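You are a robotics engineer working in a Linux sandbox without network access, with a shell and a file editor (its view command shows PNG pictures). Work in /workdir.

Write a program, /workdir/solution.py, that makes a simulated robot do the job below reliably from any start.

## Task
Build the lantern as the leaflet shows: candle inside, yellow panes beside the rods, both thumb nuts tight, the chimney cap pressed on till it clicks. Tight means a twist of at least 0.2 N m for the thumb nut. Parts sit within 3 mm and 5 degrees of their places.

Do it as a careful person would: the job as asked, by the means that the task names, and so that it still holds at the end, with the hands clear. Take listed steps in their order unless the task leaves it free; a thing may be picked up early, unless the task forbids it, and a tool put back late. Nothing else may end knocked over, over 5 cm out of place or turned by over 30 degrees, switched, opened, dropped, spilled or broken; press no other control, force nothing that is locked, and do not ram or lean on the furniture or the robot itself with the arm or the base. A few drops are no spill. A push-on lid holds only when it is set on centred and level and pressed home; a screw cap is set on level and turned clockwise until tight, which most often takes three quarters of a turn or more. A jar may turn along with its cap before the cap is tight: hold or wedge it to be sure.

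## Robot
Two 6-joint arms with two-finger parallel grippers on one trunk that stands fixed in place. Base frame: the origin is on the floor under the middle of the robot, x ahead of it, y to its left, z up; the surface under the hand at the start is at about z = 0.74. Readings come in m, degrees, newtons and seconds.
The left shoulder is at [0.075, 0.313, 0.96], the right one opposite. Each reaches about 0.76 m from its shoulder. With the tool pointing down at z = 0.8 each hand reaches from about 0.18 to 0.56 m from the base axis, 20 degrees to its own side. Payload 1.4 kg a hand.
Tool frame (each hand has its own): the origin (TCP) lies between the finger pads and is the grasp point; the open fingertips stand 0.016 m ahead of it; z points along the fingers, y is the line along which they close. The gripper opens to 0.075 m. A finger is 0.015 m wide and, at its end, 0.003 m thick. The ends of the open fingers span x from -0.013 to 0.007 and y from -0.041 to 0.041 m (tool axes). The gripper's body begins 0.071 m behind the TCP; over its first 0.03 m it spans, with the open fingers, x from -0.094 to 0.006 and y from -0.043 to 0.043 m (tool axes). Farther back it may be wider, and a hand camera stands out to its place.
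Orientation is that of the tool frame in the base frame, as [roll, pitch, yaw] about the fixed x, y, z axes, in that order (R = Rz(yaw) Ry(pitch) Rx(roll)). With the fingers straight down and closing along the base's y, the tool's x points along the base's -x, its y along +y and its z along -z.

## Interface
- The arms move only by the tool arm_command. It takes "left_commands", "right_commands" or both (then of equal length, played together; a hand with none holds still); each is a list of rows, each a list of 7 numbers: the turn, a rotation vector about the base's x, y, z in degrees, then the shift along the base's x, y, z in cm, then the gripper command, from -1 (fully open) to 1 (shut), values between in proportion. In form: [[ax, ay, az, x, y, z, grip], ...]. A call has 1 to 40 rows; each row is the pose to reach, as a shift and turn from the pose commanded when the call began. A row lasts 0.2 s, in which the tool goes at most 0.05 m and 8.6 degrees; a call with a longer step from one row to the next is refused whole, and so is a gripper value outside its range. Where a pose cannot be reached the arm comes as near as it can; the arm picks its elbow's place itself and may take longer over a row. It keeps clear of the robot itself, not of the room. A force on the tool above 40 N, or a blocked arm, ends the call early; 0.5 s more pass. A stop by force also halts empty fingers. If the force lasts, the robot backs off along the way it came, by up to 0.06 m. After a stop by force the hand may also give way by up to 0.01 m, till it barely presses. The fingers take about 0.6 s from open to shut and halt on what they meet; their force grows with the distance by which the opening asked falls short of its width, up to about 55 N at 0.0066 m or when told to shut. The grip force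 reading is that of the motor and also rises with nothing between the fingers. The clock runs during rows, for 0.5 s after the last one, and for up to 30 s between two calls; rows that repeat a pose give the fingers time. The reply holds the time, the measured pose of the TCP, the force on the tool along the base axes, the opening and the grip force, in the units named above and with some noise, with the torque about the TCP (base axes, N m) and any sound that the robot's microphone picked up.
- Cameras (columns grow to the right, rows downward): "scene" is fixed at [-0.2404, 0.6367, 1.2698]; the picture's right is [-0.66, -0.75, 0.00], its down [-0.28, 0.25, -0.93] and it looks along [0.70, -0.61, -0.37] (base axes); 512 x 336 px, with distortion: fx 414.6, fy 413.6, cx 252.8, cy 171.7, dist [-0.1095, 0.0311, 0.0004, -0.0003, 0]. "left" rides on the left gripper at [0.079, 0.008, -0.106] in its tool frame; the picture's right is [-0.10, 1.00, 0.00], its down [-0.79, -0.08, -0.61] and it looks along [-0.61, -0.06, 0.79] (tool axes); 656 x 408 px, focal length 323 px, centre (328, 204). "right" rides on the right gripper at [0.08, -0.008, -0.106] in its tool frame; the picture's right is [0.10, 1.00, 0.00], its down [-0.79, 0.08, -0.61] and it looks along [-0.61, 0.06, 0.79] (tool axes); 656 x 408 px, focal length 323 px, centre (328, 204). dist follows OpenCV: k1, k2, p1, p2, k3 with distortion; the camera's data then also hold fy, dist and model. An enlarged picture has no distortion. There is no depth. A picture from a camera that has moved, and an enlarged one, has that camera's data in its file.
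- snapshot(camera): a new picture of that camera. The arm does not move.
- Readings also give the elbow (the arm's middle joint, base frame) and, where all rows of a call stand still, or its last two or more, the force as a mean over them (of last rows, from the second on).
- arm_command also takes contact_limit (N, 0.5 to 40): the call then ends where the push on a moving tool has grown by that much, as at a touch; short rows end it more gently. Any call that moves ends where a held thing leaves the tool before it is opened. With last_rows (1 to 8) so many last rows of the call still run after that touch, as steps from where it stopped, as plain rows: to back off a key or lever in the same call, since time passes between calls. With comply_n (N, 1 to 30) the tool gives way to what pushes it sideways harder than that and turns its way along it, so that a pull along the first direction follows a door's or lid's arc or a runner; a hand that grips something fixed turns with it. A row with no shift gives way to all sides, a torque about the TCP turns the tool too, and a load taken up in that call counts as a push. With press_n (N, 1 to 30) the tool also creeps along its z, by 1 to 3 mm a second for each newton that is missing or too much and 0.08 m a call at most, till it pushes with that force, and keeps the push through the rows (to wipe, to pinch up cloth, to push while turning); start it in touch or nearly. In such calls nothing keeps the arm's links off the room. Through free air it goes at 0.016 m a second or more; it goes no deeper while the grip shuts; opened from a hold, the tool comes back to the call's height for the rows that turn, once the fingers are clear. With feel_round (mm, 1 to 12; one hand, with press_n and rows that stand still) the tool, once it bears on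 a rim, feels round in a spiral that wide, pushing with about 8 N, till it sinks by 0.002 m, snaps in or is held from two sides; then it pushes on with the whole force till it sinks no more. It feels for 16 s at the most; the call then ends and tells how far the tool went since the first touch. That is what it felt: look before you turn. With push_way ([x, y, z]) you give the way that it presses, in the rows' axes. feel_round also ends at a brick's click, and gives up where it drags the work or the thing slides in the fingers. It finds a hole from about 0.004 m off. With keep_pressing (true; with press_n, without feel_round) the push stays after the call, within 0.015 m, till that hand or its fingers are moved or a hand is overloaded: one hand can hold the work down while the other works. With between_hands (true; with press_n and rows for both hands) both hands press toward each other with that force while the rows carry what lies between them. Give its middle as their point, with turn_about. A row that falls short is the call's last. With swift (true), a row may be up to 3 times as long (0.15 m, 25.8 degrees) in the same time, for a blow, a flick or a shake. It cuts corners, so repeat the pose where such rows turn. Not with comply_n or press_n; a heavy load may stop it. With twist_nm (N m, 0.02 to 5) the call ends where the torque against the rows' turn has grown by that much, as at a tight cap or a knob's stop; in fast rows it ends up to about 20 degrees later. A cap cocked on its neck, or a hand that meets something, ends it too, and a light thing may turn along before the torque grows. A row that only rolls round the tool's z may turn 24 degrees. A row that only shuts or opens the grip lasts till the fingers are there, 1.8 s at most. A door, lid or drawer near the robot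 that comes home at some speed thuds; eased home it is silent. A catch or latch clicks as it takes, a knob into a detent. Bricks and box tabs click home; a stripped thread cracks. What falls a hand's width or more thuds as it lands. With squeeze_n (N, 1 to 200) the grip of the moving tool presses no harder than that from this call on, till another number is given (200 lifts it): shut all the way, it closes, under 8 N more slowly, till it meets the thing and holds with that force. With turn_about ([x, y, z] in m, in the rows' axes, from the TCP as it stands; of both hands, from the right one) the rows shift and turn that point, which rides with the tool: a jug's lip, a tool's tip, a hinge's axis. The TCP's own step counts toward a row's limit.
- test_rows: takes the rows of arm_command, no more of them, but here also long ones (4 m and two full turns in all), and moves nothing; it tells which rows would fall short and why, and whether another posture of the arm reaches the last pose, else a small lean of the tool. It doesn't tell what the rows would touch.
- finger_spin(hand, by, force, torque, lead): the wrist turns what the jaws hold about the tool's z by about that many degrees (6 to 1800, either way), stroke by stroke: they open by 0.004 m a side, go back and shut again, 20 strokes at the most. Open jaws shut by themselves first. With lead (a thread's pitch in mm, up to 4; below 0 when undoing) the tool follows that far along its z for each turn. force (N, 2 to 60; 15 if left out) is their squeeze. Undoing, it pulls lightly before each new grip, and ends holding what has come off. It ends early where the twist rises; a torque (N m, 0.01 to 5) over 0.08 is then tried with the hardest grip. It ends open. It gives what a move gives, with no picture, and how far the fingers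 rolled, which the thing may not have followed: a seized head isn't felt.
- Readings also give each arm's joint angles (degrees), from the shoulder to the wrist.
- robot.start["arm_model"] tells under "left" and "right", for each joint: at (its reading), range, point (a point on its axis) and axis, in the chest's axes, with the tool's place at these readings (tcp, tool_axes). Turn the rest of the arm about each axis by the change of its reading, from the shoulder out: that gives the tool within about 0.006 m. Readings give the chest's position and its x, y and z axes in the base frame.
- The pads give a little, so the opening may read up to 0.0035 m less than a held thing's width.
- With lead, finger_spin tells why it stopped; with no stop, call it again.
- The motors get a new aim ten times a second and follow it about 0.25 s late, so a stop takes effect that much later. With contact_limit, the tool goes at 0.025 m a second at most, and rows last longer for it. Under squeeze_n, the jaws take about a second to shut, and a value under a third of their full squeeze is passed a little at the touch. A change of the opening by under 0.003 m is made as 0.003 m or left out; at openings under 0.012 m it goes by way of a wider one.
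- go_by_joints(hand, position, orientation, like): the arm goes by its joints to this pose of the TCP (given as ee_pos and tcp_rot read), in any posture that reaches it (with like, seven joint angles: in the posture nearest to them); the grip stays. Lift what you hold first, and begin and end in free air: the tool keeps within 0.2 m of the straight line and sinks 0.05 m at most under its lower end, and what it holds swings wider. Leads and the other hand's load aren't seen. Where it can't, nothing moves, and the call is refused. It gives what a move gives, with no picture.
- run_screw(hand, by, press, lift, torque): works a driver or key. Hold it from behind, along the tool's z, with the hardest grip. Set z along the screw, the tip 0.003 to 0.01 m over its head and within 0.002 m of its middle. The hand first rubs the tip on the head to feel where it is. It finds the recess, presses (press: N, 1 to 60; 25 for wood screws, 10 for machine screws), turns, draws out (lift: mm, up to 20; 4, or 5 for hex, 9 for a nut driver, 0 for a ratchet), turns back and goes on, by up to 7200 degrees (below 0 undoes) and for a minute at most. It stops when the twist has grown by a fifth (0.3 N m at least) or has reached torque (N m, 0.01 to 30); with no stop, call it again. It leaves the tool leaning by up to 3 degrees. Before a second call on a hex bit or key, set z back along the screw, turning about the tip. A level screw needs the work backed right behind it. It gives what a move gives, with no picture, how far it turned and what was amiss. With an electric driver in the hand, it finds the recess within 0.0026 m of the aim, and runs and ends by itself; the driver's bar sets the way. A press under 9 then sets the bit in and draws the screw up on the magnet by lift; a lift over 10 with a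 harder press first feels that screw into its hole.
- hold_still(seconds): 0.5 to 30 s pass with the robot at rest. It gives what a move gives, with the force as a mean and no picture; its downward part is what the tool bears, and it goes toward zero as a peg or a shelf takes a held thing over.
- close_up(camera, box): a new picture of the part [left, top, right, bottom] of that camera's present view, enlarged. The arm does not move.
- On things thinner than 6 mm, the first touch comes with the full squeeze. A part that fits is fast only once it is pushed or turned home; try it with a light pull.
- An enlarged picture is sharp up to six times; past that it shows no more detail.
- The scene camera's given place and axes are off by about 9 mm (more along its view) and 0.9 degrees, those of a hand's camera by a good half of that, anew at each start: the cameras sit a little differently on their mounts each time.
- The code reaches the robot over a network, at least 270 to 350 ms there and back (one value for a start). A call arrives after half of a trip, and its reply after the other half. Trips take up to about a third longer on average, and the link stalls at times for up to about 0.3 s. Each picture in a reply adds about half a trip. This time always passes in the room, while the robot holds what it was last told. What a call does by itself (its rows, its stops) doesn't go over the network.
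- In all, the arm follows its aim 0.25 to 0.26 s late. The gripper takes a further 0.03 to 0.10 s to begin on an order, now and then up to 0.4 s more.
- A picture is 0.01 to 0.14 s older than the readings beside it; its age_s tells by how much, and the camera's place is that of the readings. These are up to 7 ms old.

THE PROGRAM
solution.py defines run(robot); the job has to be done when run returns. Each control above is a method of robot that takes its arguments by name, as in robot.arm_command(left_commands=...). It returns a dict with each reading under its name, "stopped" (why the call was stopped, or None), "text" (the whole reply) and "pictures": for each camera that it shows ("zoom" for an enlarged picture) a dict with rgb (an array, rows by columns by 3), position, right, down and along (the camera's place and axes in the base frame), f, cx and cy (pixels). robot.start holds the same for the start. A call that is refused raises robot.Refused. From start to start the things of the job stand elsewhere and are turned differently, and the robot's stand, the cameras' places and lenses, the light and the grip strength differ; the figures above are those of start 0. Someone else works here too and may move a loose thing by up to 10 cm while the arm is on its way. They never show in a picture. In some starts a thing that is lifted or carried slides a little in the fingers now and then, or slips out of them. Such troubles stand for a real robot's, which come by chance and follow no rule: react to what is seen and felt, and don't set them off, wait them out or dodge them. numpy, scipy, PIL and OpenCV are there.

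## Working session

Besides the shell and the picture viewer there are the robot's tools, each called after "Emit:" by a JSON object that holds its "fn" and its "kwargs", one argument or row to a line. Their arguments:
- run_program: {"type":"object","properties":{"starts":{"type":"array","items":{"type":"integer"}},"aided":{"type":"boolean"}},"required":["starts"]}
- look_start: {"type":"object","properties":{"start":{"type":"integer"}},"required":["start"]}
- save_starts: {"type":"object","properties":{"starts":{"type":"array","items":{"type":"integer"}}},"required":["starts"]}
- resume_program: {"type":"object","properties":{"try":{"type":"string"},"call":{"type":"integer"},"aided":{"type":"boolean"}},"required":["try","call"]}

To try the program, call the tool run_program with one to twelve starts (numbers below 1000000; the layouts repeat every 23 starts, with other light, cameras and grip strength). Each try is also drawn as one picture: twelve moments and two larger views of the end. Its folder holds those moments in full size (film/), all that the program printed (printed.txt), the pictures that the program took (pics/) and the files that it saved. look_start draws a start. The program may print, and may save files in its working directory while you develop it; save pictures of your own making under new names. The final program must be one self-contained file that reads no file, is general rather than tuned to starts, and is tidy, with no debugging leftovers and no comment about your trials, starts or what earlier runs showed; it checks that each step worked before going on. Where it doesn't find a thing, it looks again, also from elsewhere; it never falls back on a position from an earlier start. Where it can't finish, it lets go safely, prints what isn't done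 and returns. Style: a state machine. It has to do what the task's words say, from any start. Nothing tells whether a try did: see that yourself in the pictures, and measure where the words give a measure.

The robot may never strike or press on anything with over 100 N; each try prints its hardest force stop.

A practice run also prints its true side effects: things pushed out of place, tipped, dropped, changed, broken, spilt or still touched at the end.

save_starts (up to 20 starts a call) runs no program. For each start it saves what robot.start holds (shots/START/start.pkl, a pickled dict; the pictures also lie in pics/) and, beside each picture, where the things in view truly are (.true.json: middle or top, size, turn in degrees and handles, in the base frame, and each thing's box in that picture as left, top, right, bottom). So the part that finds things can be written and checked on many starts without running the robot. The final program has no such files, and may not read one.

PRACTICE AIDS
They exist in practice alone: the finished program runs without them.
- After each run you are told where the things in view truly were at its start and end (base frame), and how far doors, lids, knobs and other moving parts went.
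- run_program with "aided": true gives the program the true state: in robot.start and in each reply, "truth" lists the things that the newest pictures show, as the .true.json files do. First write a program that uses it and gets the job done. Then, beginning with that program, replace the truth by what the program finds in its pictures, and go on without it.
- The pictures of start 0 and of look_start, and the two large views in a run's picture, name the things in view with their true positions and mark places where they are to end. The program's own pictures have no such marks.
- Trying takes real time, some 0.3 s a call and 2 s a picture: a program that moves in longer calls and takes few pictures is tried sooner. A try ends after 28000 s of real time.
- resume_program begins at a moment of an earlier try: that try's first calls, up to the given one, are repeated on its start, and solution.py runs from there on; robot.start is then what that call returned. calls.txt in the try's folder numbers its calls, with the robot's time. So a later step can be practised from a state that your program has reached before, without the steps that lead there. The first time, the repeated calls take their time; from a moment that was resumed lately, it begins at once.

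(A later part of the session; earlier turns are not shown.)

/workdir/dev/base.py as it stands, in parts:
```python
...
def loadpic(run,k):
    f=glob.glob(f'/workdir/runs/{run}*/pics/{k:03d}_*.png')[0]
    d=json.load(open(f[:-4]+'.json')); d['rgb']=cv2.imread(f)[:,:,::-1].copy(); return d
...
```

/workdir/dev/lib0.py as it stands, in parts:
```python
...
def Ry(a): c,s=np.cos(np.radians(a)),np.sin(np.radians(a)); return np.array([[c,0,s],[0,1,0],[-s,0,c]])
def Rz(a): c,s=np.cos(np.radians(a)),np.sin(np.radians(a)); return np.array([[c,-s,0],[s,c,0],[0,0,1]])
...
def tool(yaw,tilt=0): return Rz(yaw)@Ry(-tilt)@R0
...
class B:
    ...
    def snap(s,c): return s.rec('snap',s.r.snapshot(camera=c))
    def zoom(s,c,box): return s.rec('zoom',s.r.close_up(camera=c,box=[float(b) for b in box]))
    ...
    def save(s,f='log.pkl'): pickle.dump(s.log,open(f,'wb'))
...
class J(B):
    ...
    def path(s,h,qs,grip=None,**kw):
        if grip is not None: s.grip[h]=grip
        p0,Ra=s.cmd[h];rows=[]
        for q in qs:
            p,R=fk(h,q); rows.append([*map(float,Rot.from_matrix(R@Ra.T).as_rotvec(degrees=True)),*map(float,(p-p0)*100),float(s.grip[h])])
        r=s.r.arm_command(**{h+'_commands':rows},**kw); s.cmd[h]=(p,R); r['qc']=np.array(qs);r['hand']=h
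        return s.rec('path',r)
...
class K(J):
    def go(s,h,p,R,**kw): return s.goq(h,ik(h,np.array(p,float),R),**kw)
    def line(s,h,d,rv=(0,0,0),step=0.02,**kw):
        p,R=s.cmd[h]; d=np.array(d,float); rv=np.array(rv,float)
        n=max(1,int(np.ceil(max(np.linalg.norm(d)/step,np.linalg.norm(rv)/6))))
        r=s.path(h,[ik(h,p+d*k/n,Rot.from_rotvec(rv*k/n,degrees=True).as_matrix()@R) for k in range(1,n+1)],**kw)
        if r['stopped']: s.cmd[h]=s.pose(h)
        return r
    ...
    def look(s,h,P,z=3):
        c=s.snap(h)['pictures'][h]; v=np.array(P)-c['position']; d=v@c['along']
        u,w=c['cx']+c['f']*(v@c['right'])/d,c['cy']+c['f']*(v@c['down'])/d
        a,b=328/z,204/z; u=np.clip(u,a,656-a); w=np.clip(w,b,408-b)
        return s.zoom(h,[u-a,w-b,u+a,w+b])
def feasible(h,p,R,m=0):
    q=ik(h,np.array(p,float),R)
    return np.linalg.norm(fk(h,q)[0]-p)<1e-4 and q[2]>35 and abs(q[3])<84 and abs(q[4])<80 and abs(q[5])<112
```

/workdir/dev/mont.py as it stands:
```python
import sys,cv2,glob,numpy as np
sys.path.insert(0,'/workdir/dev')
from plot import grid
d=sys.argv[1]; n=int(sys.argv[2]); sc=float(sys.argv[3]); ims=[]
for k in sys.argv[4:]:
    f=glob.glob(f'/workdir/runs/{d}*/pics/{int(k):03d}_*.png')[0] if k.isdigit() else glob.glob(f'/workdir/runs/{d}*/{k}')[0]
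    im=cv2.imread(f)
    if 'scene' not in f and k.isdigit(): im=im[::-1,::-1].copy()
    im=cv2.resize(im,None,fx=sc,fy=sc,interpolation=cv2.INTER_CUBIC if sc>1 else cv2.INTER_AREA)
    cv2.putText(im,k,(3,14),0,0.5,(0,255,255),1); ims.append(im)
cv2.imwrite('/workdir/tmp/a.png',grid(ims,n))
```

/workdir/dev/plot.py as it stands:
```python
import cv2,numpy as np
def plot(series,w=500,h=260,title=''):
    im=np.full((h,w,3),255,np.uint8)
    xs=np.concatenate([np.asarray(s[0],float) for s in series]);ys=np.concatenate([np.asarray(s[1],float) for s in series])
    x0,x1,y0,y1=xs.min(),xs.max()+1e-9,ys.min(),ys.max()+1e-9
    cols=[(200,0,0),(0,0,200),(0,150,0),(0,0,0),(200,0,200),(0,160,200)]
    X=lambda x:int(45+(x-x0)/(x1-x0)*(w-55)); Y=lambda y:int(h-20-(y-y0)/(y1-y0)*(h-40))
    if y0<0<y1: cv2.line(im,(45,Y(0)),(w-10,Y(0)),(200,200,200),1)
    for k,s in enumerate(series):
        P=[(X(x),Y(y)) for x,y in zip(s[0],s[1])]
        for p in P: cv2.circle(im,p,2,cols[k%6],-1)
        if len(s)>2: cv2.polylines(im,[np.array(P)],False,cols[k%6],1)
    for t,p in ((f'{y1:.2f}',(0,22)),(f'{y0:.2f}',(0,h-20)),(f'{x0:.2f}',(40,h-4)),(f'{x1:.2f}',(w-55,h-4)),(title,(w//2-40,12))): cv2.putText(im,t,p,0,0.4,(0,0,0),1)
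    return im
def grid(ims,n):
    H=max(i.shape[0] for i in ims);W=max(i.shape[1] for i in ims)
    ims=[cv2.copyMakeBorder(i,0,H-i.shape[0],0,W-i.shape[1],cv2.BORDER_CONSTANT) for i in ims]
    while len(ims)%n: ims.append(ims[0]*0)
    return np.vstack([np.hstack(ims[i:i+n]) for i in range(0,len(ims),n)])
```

Emit:
{"fn": "run_program", "kwargs": {
  "starts": [3,7],
  "aided": true
}}

```text
start 3: the program ran to its end; ended at 104 s after 68 calls; force stops 0; side effects: none; picture: runs/011_start3/film.png
truly, at the start (base frame, m): lantern base middle [0.466, 0.041, 0.813], turned -108.0 degrees; grooved post middle [0.62, 0.25, 0.812], turned -91.0 degrees; grooved post middle [0.574, 0.25, 0.812], turned -91.0 degrees; grooved post middle [0.528, 0.251, 0.812], turned -91.0 degrees; grooved post middle [0.482, 0.251, 0.812], turned -91.0 degrees; red glass pane middle [0.619, 0.356, 0.802], turned -91.0 degrees; red glass pane middle [0.573, 0.356, 0.802], turned -91.0 degrees; yellow glass pane middle [0.53, 0.356, 0.802], turned -91.0 degrees; yellow glass pane middle [0.484, 0.357, 0.802], turned -91.0 degrees; pillar candle middle [0.524, -0.171, 0.78], turned 169.0 degrees; lantern roof middle [0.644, -0.244, 0.781], turned 98.0 degrees; thumb nut middle [0.419, -0.193, 0.747], turned 139.0 degrees; thumb nut middle [0.476, -0.232, 0.757], turned 92.0 degrees; chimney cap middle [0.489, -0.341, 0.752], turned -132.0 degrees; square parts board middle [0.55, -0.202, 0.745], turned -88.0 degrees; teal t-shirt middle [0.503, 0.589, 0.772], its own corners (two of the hem, then the upper outer ends) [[0.424, 0.585, 0.741], [0.496, 0.593, 0.741], [0.552, 0.491, 0.741], [0.448, 0.666, 0.741]], the middle of its top edge [0.587, 0.566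, 0.745], 20% lying open
truly, at the end (base frame, m): lantern base middle [0.466, 0.041, 0.813], turned -108.0 degrees; grooved post middle [0.62, 0.25, 0.812], turned -91.0 degrees; grooved post middle [0.574, 0.25, 0.812], turned -91.0 degrees; grooved post middle [0.528, 0.251, 0.812], turned -91.0 degrees; grooved post middle [0.482, 0.251, 0.812], turned -91.0 degrees; red glass pane middle [0.619, 0.356, 0.802], turned -91.0 degrees; red glass pane middle [0.573, 0.356, 0.802], turned -91.0 degrees; yellow glass pane middle [0.53, 0.356, 0.802], turned -91.0 degrees; yellow glass pane middle [0.484, 0.357, 0.802], turned -91.0 degrees; pillar candle middle [0.524, -0.171, 0.78], turned 169.0 degrees; lantern roof middle [0.644, -0.244, 0.781], turned 98.0 degrees; thumb nut middle [0.419, -0.193, 0.747], turned 139.0 degrees; thumb nut middle [0.476, -0.232, 0.757], turned 92.0 degrees; chimney cap middle [0.489, -0.341, 0.752], turned -132.0 degrees; square parts board middle [0.55, -0.202, 0.745], turned -88.0 degrees
cap 7
cap 10
cap 13
nut 16
nut 19
nut 22
candle 25
candle 28
candle 31
roof 34
roof 37
roof 40
rack 44
rack 47
rack 50
 t 85.2 [0.4662, 0.0422, 0.7912] [179.9, 35.4, 176.7] F [-1.4, -2.2, 0.6] M [0.0, -0.03, -0.01] op 0.0 44.7 None [] 0
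 t 89.3 [0.3205, 0.0416, 0.786] [-180.0, 34.9, 177.0] F [2.6, 3.0, -0.9] M [-0.04, 0.06, 0.05] op 0.0 44.8 None [] 0
 t 92.3 [0.3173, 0.0003, 0.7859] [179.9, 34.9, -120.3] F [1.6, 4.1, -1.6] M [-0.06, -0.01, -0.08] op 0.0 44.0 None [] 0

start 7: the program ran to its end; ended at 107 s after 71 calls; force stops 0; side effects: none; picture: runs/011_start7/film.png
truly, at the start (base frame, m): lantern base middle [0.485, 0.052, 0.813], turned -76.0 degrees; grooved post middle [0.617, 0.247, 0.812], turned -86.0 degrees; grooved post middle [0.571, 0.244, 0.812], turned -86.0 degrees; grooved post middle [0.525, 0.241, 0.812], turned -86.0 degrees; grooved post middle [0.479, 0.238, 0.812], turned -86.0 degrees; red glass pane middle [0.608, 0.353, 0.802], turned -86.0 degrees; red glass pane middle [0.562, 0.35, 0.802], turned -86.0 degrees; yellow glass pane middle [0.519, 0.347, 0.802], turned -86.0 degrees; yellow glass pane middle [0.474, 0.344, 0.802], turned -86.0 degrees; pillar candle middle [0.584, -0.063, 0.759], turned 3.0 degrees; lantern roof middle [0.638, -0.214, 0.781], turned 4.0 degrees; thumb nut middle [0.411, -0.189, 0.747], turned 102.0 degrees; thumb nut middle [0.48, -0.237, 0.757], turned 89.0 degrees; chimney cap middle [0.457, -0.327, 0.759], turned -173.0 degrees; square parts board middle [0.555, -0.212, 0.745], turned -91.0 degrees; teal t-shirt middle [0.503, 0.589, 0.772], its own corners (two of the hem, then the upper outer ends) [[0.424, 0.585, 0.741], [0.496, 0.593, 0.741], [0.552, 0.491, 0.741], [0.448, 0.666, 0.741]], the middle of its top edge [0.587, 0.567, 0.745], 20% lying open
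truly, at the end (base frame, m): lantern base middle [0.396, 0.035, 0.813], turned -78.0 degrees; grooved post middle [0.617, 0.247, 0.812], turned -86.0 degrees; grooved post middle [0.571, 0.244, 0.812], turned -86.0 degrees; grooved post middle [0.525, 0.241, 0.812], turned -86.0 degrees; grooved post middle [0.479, 0.238, 0.812], turned -86.0 degrees; red glass pane middle [0.608, 0.353, 0.802], turned -86.0 degrees; red glass pane middle [0.562, 0.35, 0.802], turned -86.0 degrees; yellow glass pane middle [0.519, 0.347, 0.802], turned -86.0 degrees; yellow glass pane middle [0.474, 0.344, 0.802], turned -86.0 degrees; pillar candle middle [0.584, -0.063, 0.759], turned 3.0 degrees; lantern roof middle [0.638, -0.214, 0.781], turned 4.0 degrees; thumb nut middle [0.411, -0.189, 0.747], turned 102.0 degrees; thumb nut middle [0.48, -0.237, 0.757], turned 89.0 degrees; chimney cap middle [0.457, -0.327, 0.759], turned -173.0 degrees; square parts board middle [0.555, -0.212, 0.745], turned -91.0 degrees; pane stand middle [0.543, 0.308, 0.757], turned -86.0 degrees
of 40
rack 44
rack 47
rack 50
rack 53
 t 89.1 [0.4821, 0.0592, 0.7909] [178.8, 35.3, -151.4] F [-3.6, -0.6, 0.1] M [-0.1, -0.15, -0.25] op 0.0456 50.5 None [] 0
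 t 93.7 [0.3168, 0.0548, 0.7886] [-179.7, 36.3, -151.3] F [0.1, 2.2, -1.1] M [0.04, -0.14, -0.07] op 0.0 38.4 stopped in row 18 (right hand): the held thing left the tool; the commanded pose is now the measured one [] 0
 t 95.8 [0.3156, 0.0037, 0.7871] [-179.8, 36.3, -120.4] F [0.9, 3.7, 0.9] M [-0.1, 0.04, -0.12] op 0.0 38.5 None [] 0
```

```bash
cd /workdir; sed -i 's|runs/{d}\*/pics|runs/{d}/pics|; s|runs/{d}\*/{k}|runs/{d}/{k}|' dev/mont.py; sed -i 's|runs/{run}\*/pics|runs/{run}/pics|' dev/base.py; ls runs/011_start3/pics/*.png | xargs -n1 basename | tr '\n' ' '; echo; ls runs/011_start7/pics/*.png | xargs -n1 basename | tr '\n' ' '; python - <<'EOF'
import cv2,glob,sys
sys.path.insert(0,'dev')
from plot import grid
def ld(f):
    im=cv2.imread(f)[::-1,::-1].copy(); im=cv2.resize(im,None,fx=.6,fy=.6,interpolation=cv2.INTER_AREA); cv2.putText(im,f[14]+':'+f.split('/')[-1][:3],(3,14),0,0.5,(0,255,255),1); return im
fs=sorted(glob.glob('runs/011_start3/pics/*zoom.png'))+sorted(glob.glob('runs/011_start7/pics/*zoom.png'))[:3]+sorted(glob.glob('runs/011_start7/pics/*zoom.png'))[6:9]+sorted(glob.glob('runs/011_start3/pics/*right.png'))[-3:-2]+sorted(glob.glob('runs/011_start7/pics/*right.png'))[-3:-2]+sorted(glob.glob('runs/011_start7/pics/*right.png'))[-1:]
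cv2.imwrite('tmp/a.png',grid([ld(f) for f in fs],4))
EOF
```

```text
000_left.png 000_right.png 000_scene.png 003_left.png 004_right.png 007_right.png 008_zoom.png 011_right.png 012_zoom.png 014_right.png 016_zoom.png 018_right.png 019_zoom.png 022_right.png 023_zoom.png 026_right.png 027_zoom.png 030_right.png 031_zoom.png 033_right.png 034_zoom.png 037_right.png 038_zoom.png 040_right.png 041_zoom.png 044_right.png 045_zoom.png 048_right.png 049_zoom.png 053_left.png 054_zoom.png 056_left.png 057_zoom.png 060_left.png 061_zoom.png 066_right.png 068_right.png 075_right.png 080_right.png 081_scene.png 083_left.png 
000_left.png 000_right.png 000_scene.png 003_left.png 004_right.png 007_right.png 008_zoom.png 010_right.png 011_zoom.png 014_right.png 015_zoom.png 017_right.png 018_zoom.png 021_right.png 022_zoom.png 025_right.png 026_zoom.png 029_right.png 030_zoom.png 032_right.png 033_zoom.png 036_right.png 037_zoom.png 039_right.png 040_zoom.png 043_right.png 044_zoom.png 046_right.png 047_zoom.png 052_left.png 053_zoom.png 055_left.png 056_zoom.png 059_left.png 060_zoom.png 063_left.png 064_zoom.png 069_right.png 071_right.png 078_right.png 083_right.png 084_scene.png 086_left.png 
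```

View /workdir/tmp/a.png

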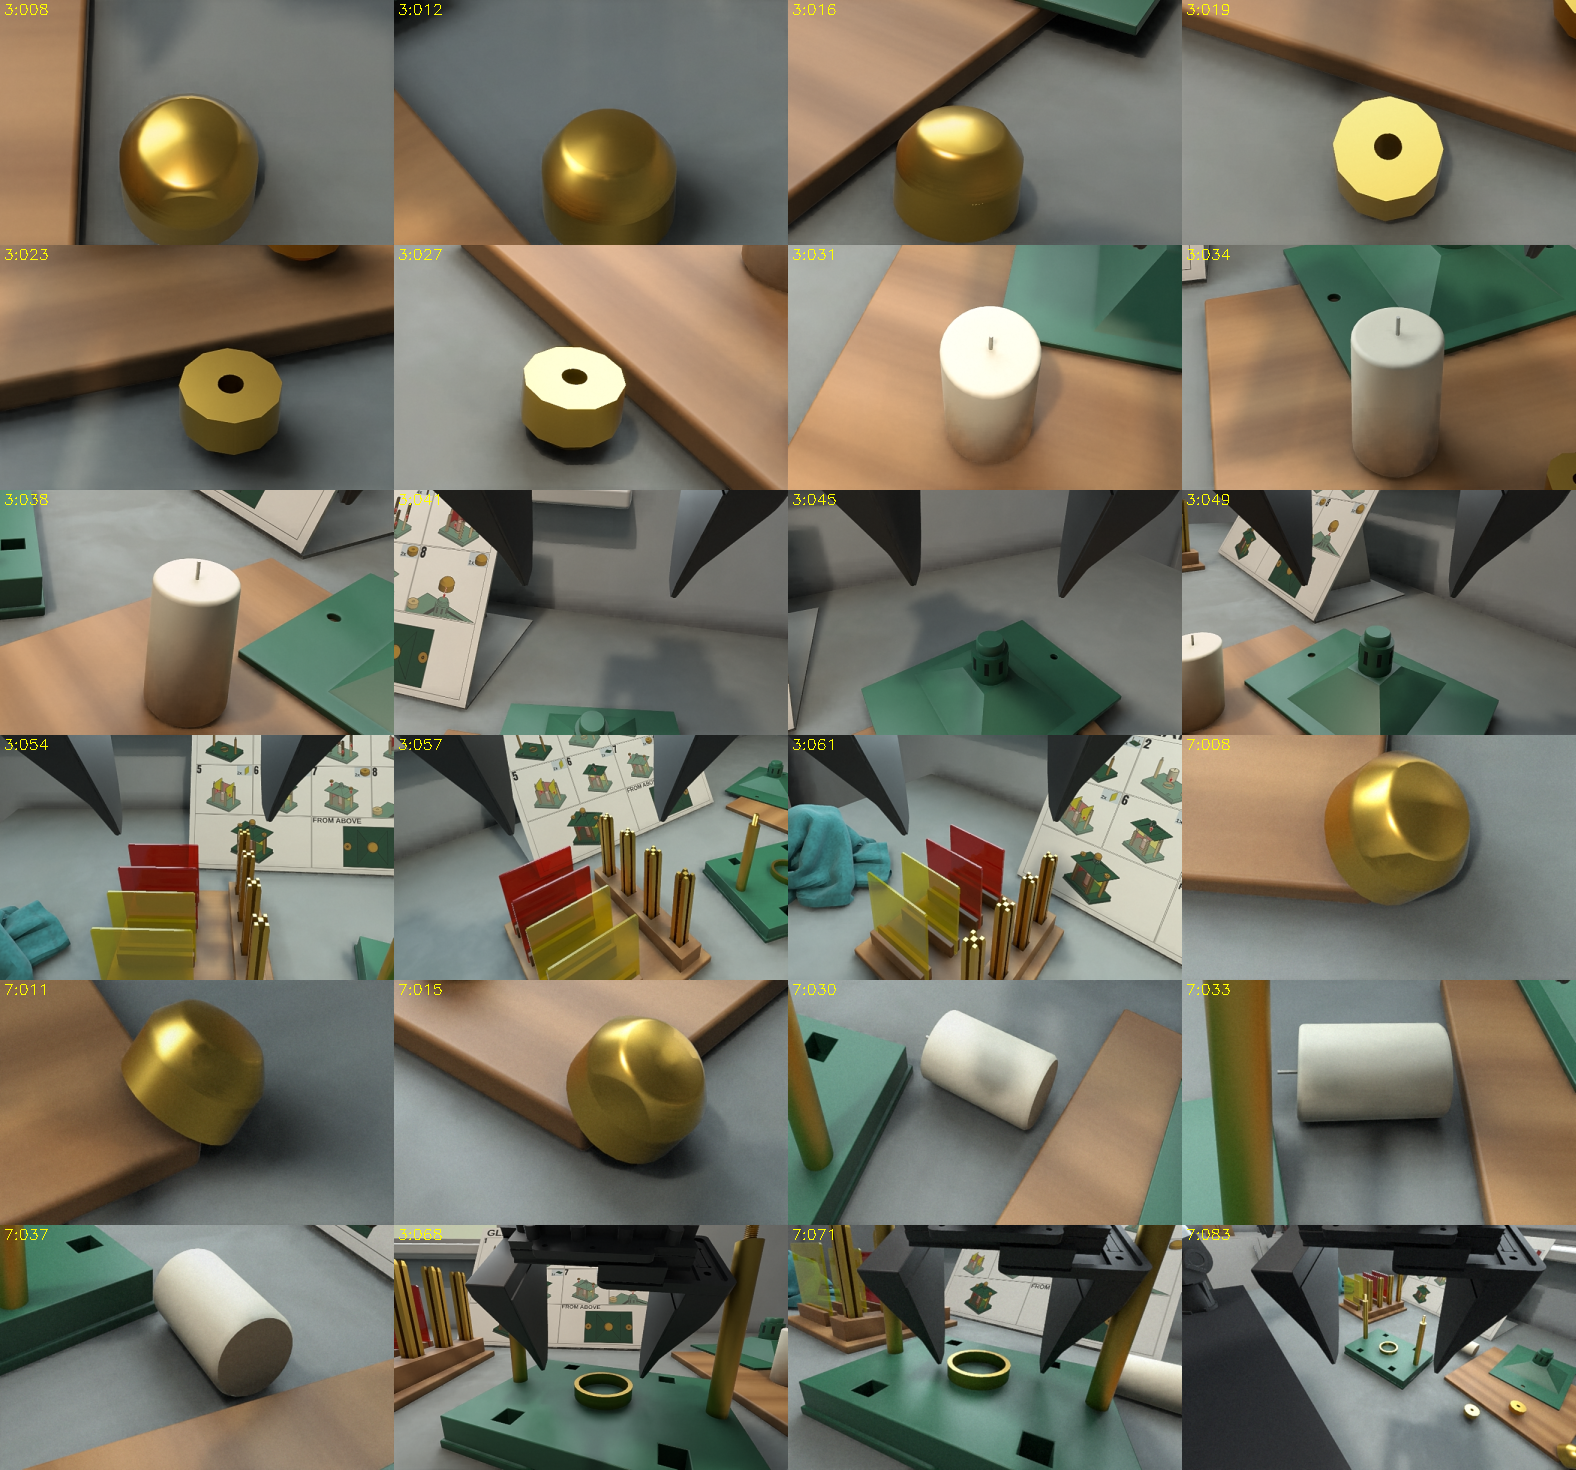

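```bash
cd /workdir
cp dev/lib0.py solution.py; cat >> solution.py <<'EOF'
def view(h,P,az,el,dist):
    out=None
    for off in (22,26,18,30,14):
        tilt=90-el-off
        R=tool(az,tilt); d=Rz(az)@Ry(el)@[1,0,0]
        p=np.array(P)-d*dist-R@[.079,0,-.106]
        if feasible(h,p,R) and p[2]>0.82: return p,R
def run(robot):
    b=K(robot)
    b.go('left',[0.25,0.4,1.0],tool(0,15)); b.go('right',[0.25,-0.35,1.0],tool(0,15))
    b.snap('left'); b.snap('right')
    h='right'
    T=robot.start['truth']+b.log[-1][1]['truth']+b.log[-2][1]['truth']
    def where(n): return sorted([np.array(t['centre']) for t in T if n in t['name']],key=lambda p:p[0])
    for name,z in (('nut',4),('candle',2.2)):
        P=where(name)[0]; az0=np.degrees(np.arctan2(P[1]+.3,P[0]-.06))
        for az,el,dist in ((az0,60,.24),(az0-40,45,.25),(az0+40,35,.26),(az0+70,30,.26)):
            v=view(h,P,az,el,dist) or view(h,P,az,el-10,dist+.06)
            if v: b.go(h,*v); b.look(h,P,z); print(name,b.n)
    b.save(); print(' '*2500)
EOF
```

```text
(no output)
```

Emit:
{"fn": "run_program", "kwargs": {
  "starts": [12,21],
  "aided": true
}}

```text
start 12: the program ran to its end; ended at 38 s after 28 calls; force stops 0; side effects: none; picture: runs/012_start12/film.png
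truly, at the start (base frame, m): lantern base middle [0.491, 0.025, 0.813], turned -77.0 degrees; grooved post middle [0.582, 0.187, 0.812], turned -93.0 degrees; grooved post middle [0.536, 0.189, 0.812], turned -93.0 degrees; grooved post middle [0.49, 0.191, 0.812], turned -93.0 degrees; grooved post middle [0.444, 0.193, 0.812], turned -93.0 degrees; red glass pane middle [0.585, 0.293, 0.802], turned -93.0 degrees; red glass pane middle [0.539, 0.295, 0.802], turned -93.0 degrees; yellow glass pane middle [0.496, 0.297, 0.802], turned -93.0 degrees; yellow glass pane middle [0.451, 0.299, 0.802], turned -93.0 degrees; pillar candle middle [0.478, -0.107, 0.759], turned -180.0 degrees; lantern roof middle [0.607, -0.308, 0.781], turned 80.0 degrees; thumb nut middle [0.438, -0.242, 0.752], turned -88.0 degrees; thumb nut middle [0.485, -0.287, 0.757], turned 90.0 degrees; chimney cap middle [0.45, -0.394, 0.752], turned 44.0 degrees; teal t-shirt middle [0.503, 0.539, 0.772], its own corners (two of the hem, then the upper outer ends) [[0.424, 0.535, 0.741], [0.496, 0.543, 0.741], [0.552, 0.441, 0.741], [0.448, 0.616, 0.741]], the middle of its top edge [0.587, 0.517, 0.745], 20% lying open; square parts board middle [0.56, -0.26, 0.745], turned -90.0 degrees
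truly, at the end (base frame, m): lantern base middle [0.491, 0.025, 0.813], turned -77.0 degrees; grooved post middle [0.582, 0.187, 0.812], turned -93.0 degrees; grooved post middle [0.536, 0.189, 0.812], turned -93.0 degrees; grooved post middle [0.49, 0.191, 0.812], turned -93.0 degrees; grooved post middle [0.444, 0.193, 0.812], turned -93.0 degrees; red glass pane middle [0.585, 0.293, 0.802], turned -93.0 degrees; red glass pane middle [0.539, 0.295, 0.802], turned -93.0 degrees; yellow glass pane middle [0.496, 0.297, 0.802], turned -93.0 degrees; yellow glass pane middle [0.451, 0.299, 0.802], turned -93.0 degrees; pillar candle middle [0.478, -0.107, 0.759], turned -180.0 degrees; lantern roof middle [0.607, -0.308, 0.781], turned 80.0 degrees; thumb nut middle [0.438, -0.242, 0.752], turned -88.0 degrees; thumb nut middle [0.485, -0.287, 0.757], turned 90.0 degrees; chimney cap middle [0.45, -0.394, 0.752], turned 44.0 degrees; square parts board middle [0.56, -0.26, 0.745], turned -90.0 degrees; teal t-shirt middle [0.503, 0.539, 0.772], its own corners (two of the hem, then the upper outer ends) [[0.424, 0.535, 0.741], [0.496, 0.543, 0.741], [0.552, 0.441, 0.741], [0.448, 0.616, 0.741]], the middle of its top edge [0.587, 0.517, 0.745], 20% lying open

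start 21: the program ran to its end; ended at 38 s after 28 calls; force stops 0; side effects: none; picture: runs/012_start21/film.png
truly, at the start (base frame, m): lantern base middle [0.507, -0.042, 0.813], turned -92.0 degrees; grooved post middle [0.593, 0.136, 0.812], turned -95.0 degrees; grooved post middle [0.547, 0.141, 0.812], turned -95.0 degrees; grooved post middle [0.501, 0.145, 0.812], turned -95.0 degrees; grooved post middle [0.456, 0.149, 0.812], turned -95.0 degrees; red glass pane middle [0.601, 0.242, 0.802], turned -95.0 degrees; red glass pane middle [0.555, 0.246, 0.802], turned -95.0 degrees; yellow glass pane middle [0.513, 0.25, 0.802], turned -95.0 degrees; yellow glass pane middle [0.467, 0.254, 0.802], turned -95.0 degrees; pillar candle middle [0.454, -0.162, 0.769], turned -14.0 degrees; lantern roof middle [0.64, -0.3, 0.781], turned 5.0 degrees; thumb nut middle [0.442, -0.278, 0.752], turned 0.0 degrees; thumb nut middle [0.485, -0.337, 0.757], turned 90.0 degrees; chimney cap middle [0.484, -0.436, 0.757], turned 40.0 degrees; square parts board middle [0.56, -0.31, 0.745], turned -90.0 degrees; teal t-shirt middle [0.503, 0.489, 0.772], its own corners (two of the hem, then the upper outer ends) [[0.424, 0.485, 0.741], [0.496, 0.493, 0.741], [0.552, 0.391, 0.741], [0.448, 0.566, 0.741]], the middle of its top edge [0.587, 0.466, 0.745], 20% lying open
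truly, at the end (base frame, m): lantern base middle [0.507, -0.042, 0.813], turned -92.0 degrees; grooved post middle [0.593, 0.136, 0.812], turned -95.0 degrees; grooved post middle [0.547, 0.141, 0.812], turned -95.0 degrees; grooved post middle [0.501, 0.145, 0.812], turned -95.0 degrees; grooved post middle [0.456, 0.149, 0.812], turned -95.0 degrees; red glass pane middle [0.601, 0.242, 0.802], turned -95.0 degrees; red glass pane middle [0.555, 0.246, 0.802], turned -95.0 degrees; yellow glass pane middle [0.513, 0.25, 0.802], turned -95.0 degrees; yellow glass pane middle [0.467, 0.254, 0.802], turned -95.0 degrees; pillar candle middle [0.454, -0.162, 0.769], turned -14.0 degrees; lantern roof middle [0.64, -0.3, 0.781], turned 5.0 degrees; thumb nut middle [0.442, -0.278, 0.752], turned 0.0 degrees; thumb nut middle [0.485, -0.337, 0.757], turned 90.0 degrees; chimney cap middle [0.484, -0.436, 0.757], turned 40.0 degrees; square parts board middle [0.56, -0.31, 0.745], turned -90.0 degrees; teal t-shirt middle [0.503, 0.489, 0.772], its own corners (two of the hem, then the upper outer ends) [[0.424, 0.485, 0.741], [0.496, 0.493, 0.741], [0.552, 0.391, 0.741], [0.448, 0.566, 0.741]], the middle of its top edge [0.587, 0.466, 0.745], 20% lying open
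```

```bash
cd /workdir; cat > dev/zooms.py <<'EOF'
import cv2,glob,sys
sys.path.insert(0,'/workdir/dev')
from plot import grid
def ld(f,s):
    im=cv2.imread(f)[::-1,::-1].copy(); im=cv2.resize(im,None,fx=s,fy=s,interpolation=cv2.INTER_AREA); cv2.putText(im,f.split('/')[-3][9:]+':'+f.split('/')[-1][:3],(3,14),0,0.5,(0,255,255),1); return im
fs=[f for r in sys.argv[3:] for f in sorted(glob.glob(f'/workdir/runs/{r}/pics/*zoom.png'))]
cv2.imwrite('/workdir/tmp/a.png',grid([ld(f,float(sys.argv[2])) for f in fs],int(sys.argv[1])))
EOF
python dev/zooms.py 4 0.6 012_start12 012_start21
```

```text
(no output)
```

View /workdir/tmp/a.png

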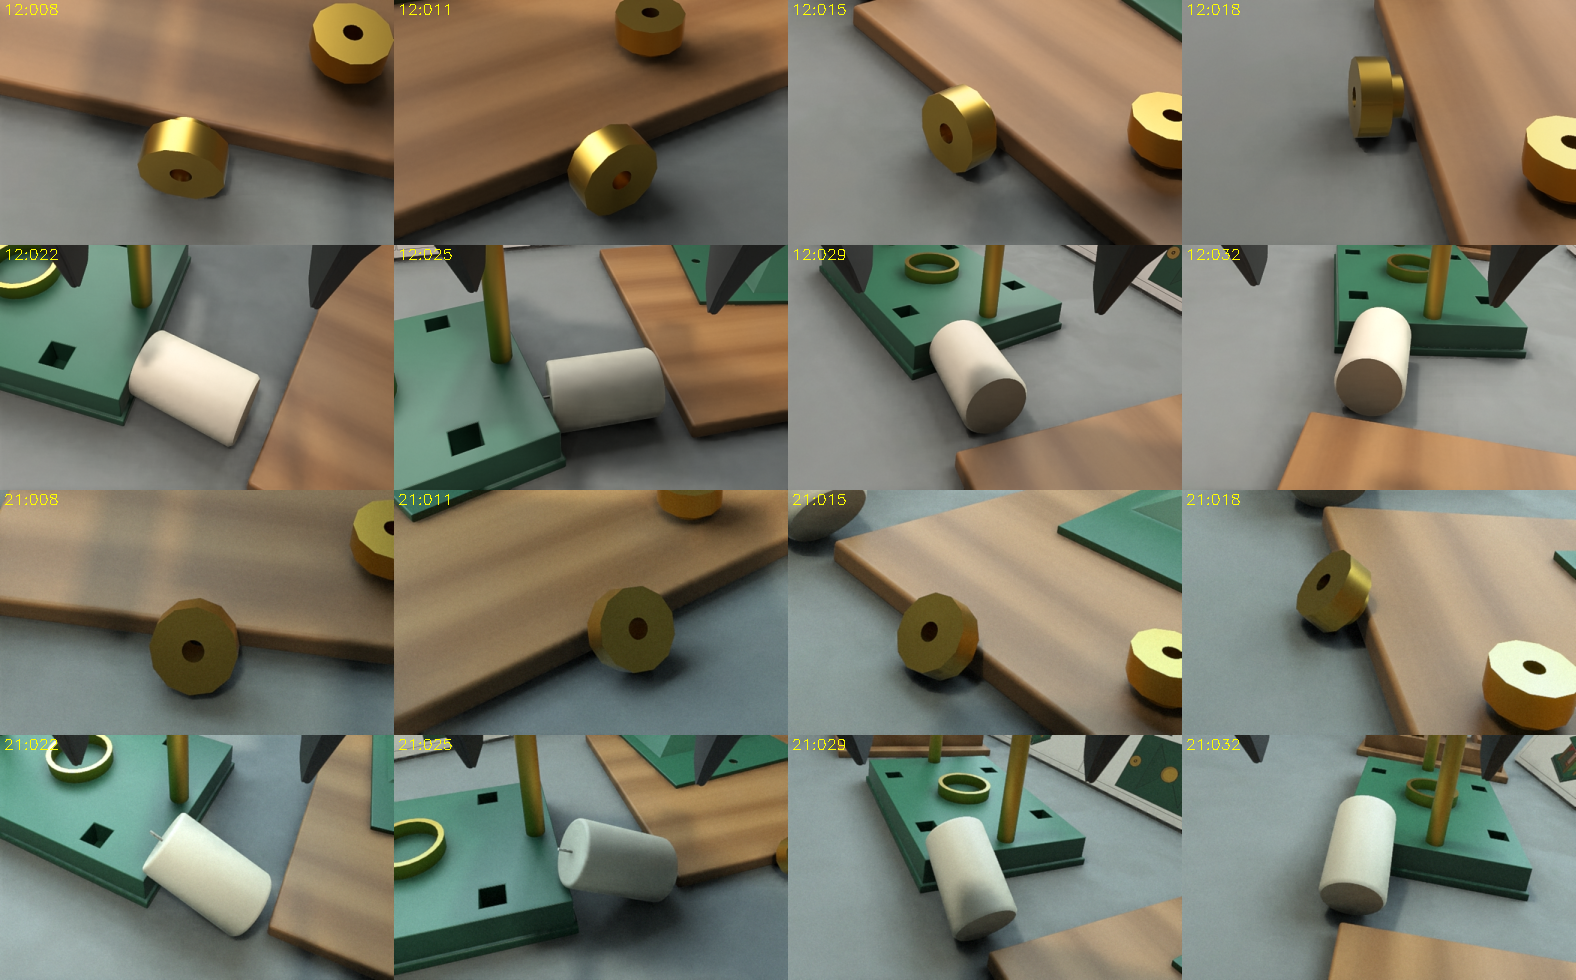

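```bash
cd /workdir
python - <<'EOF'
import cv2,glob,sys,numpy as np
sys.path.insert(0,'dev')
from plot import grid
f='runs/009_start1/pics/238_right.png'
im=cv2.imread(f); im=(255*(im/255.)**0.6).astype(np.uint8)
im=cv2.resize(im[160:408,40:640],None,fx=2.6,fy=2.6,interpolation=cv2.INTER_CUBIC)
for x in range(50,640,50): cv2.putText(im,str(x),(int((x-40+.5)*2.6)-12,12),0,.4,(0,255,255),1); cv2.line(im,(int((x-40+.5)*2.6),14),(int((x-40+.5)*2.6),22),(0,255,255))
for y in range(175,408,25): cv2.putText(im,str(y),(0,int((y-160+.5)*2.6)+4),0,.4,(0,255,255),1)
z=cv2.imread('runs/009_start1/pics/239_zoom.png'); z2=cv2.imread('runs/009_start1/pics/234_zoom.png')
z=(255*(np.hstack([z,z2])/255.)**0.6).astype(np.uint8)
cv2.imwrite('tmp/a.png',grid([im,z],1))
EOF
```

```text
(no output)
```

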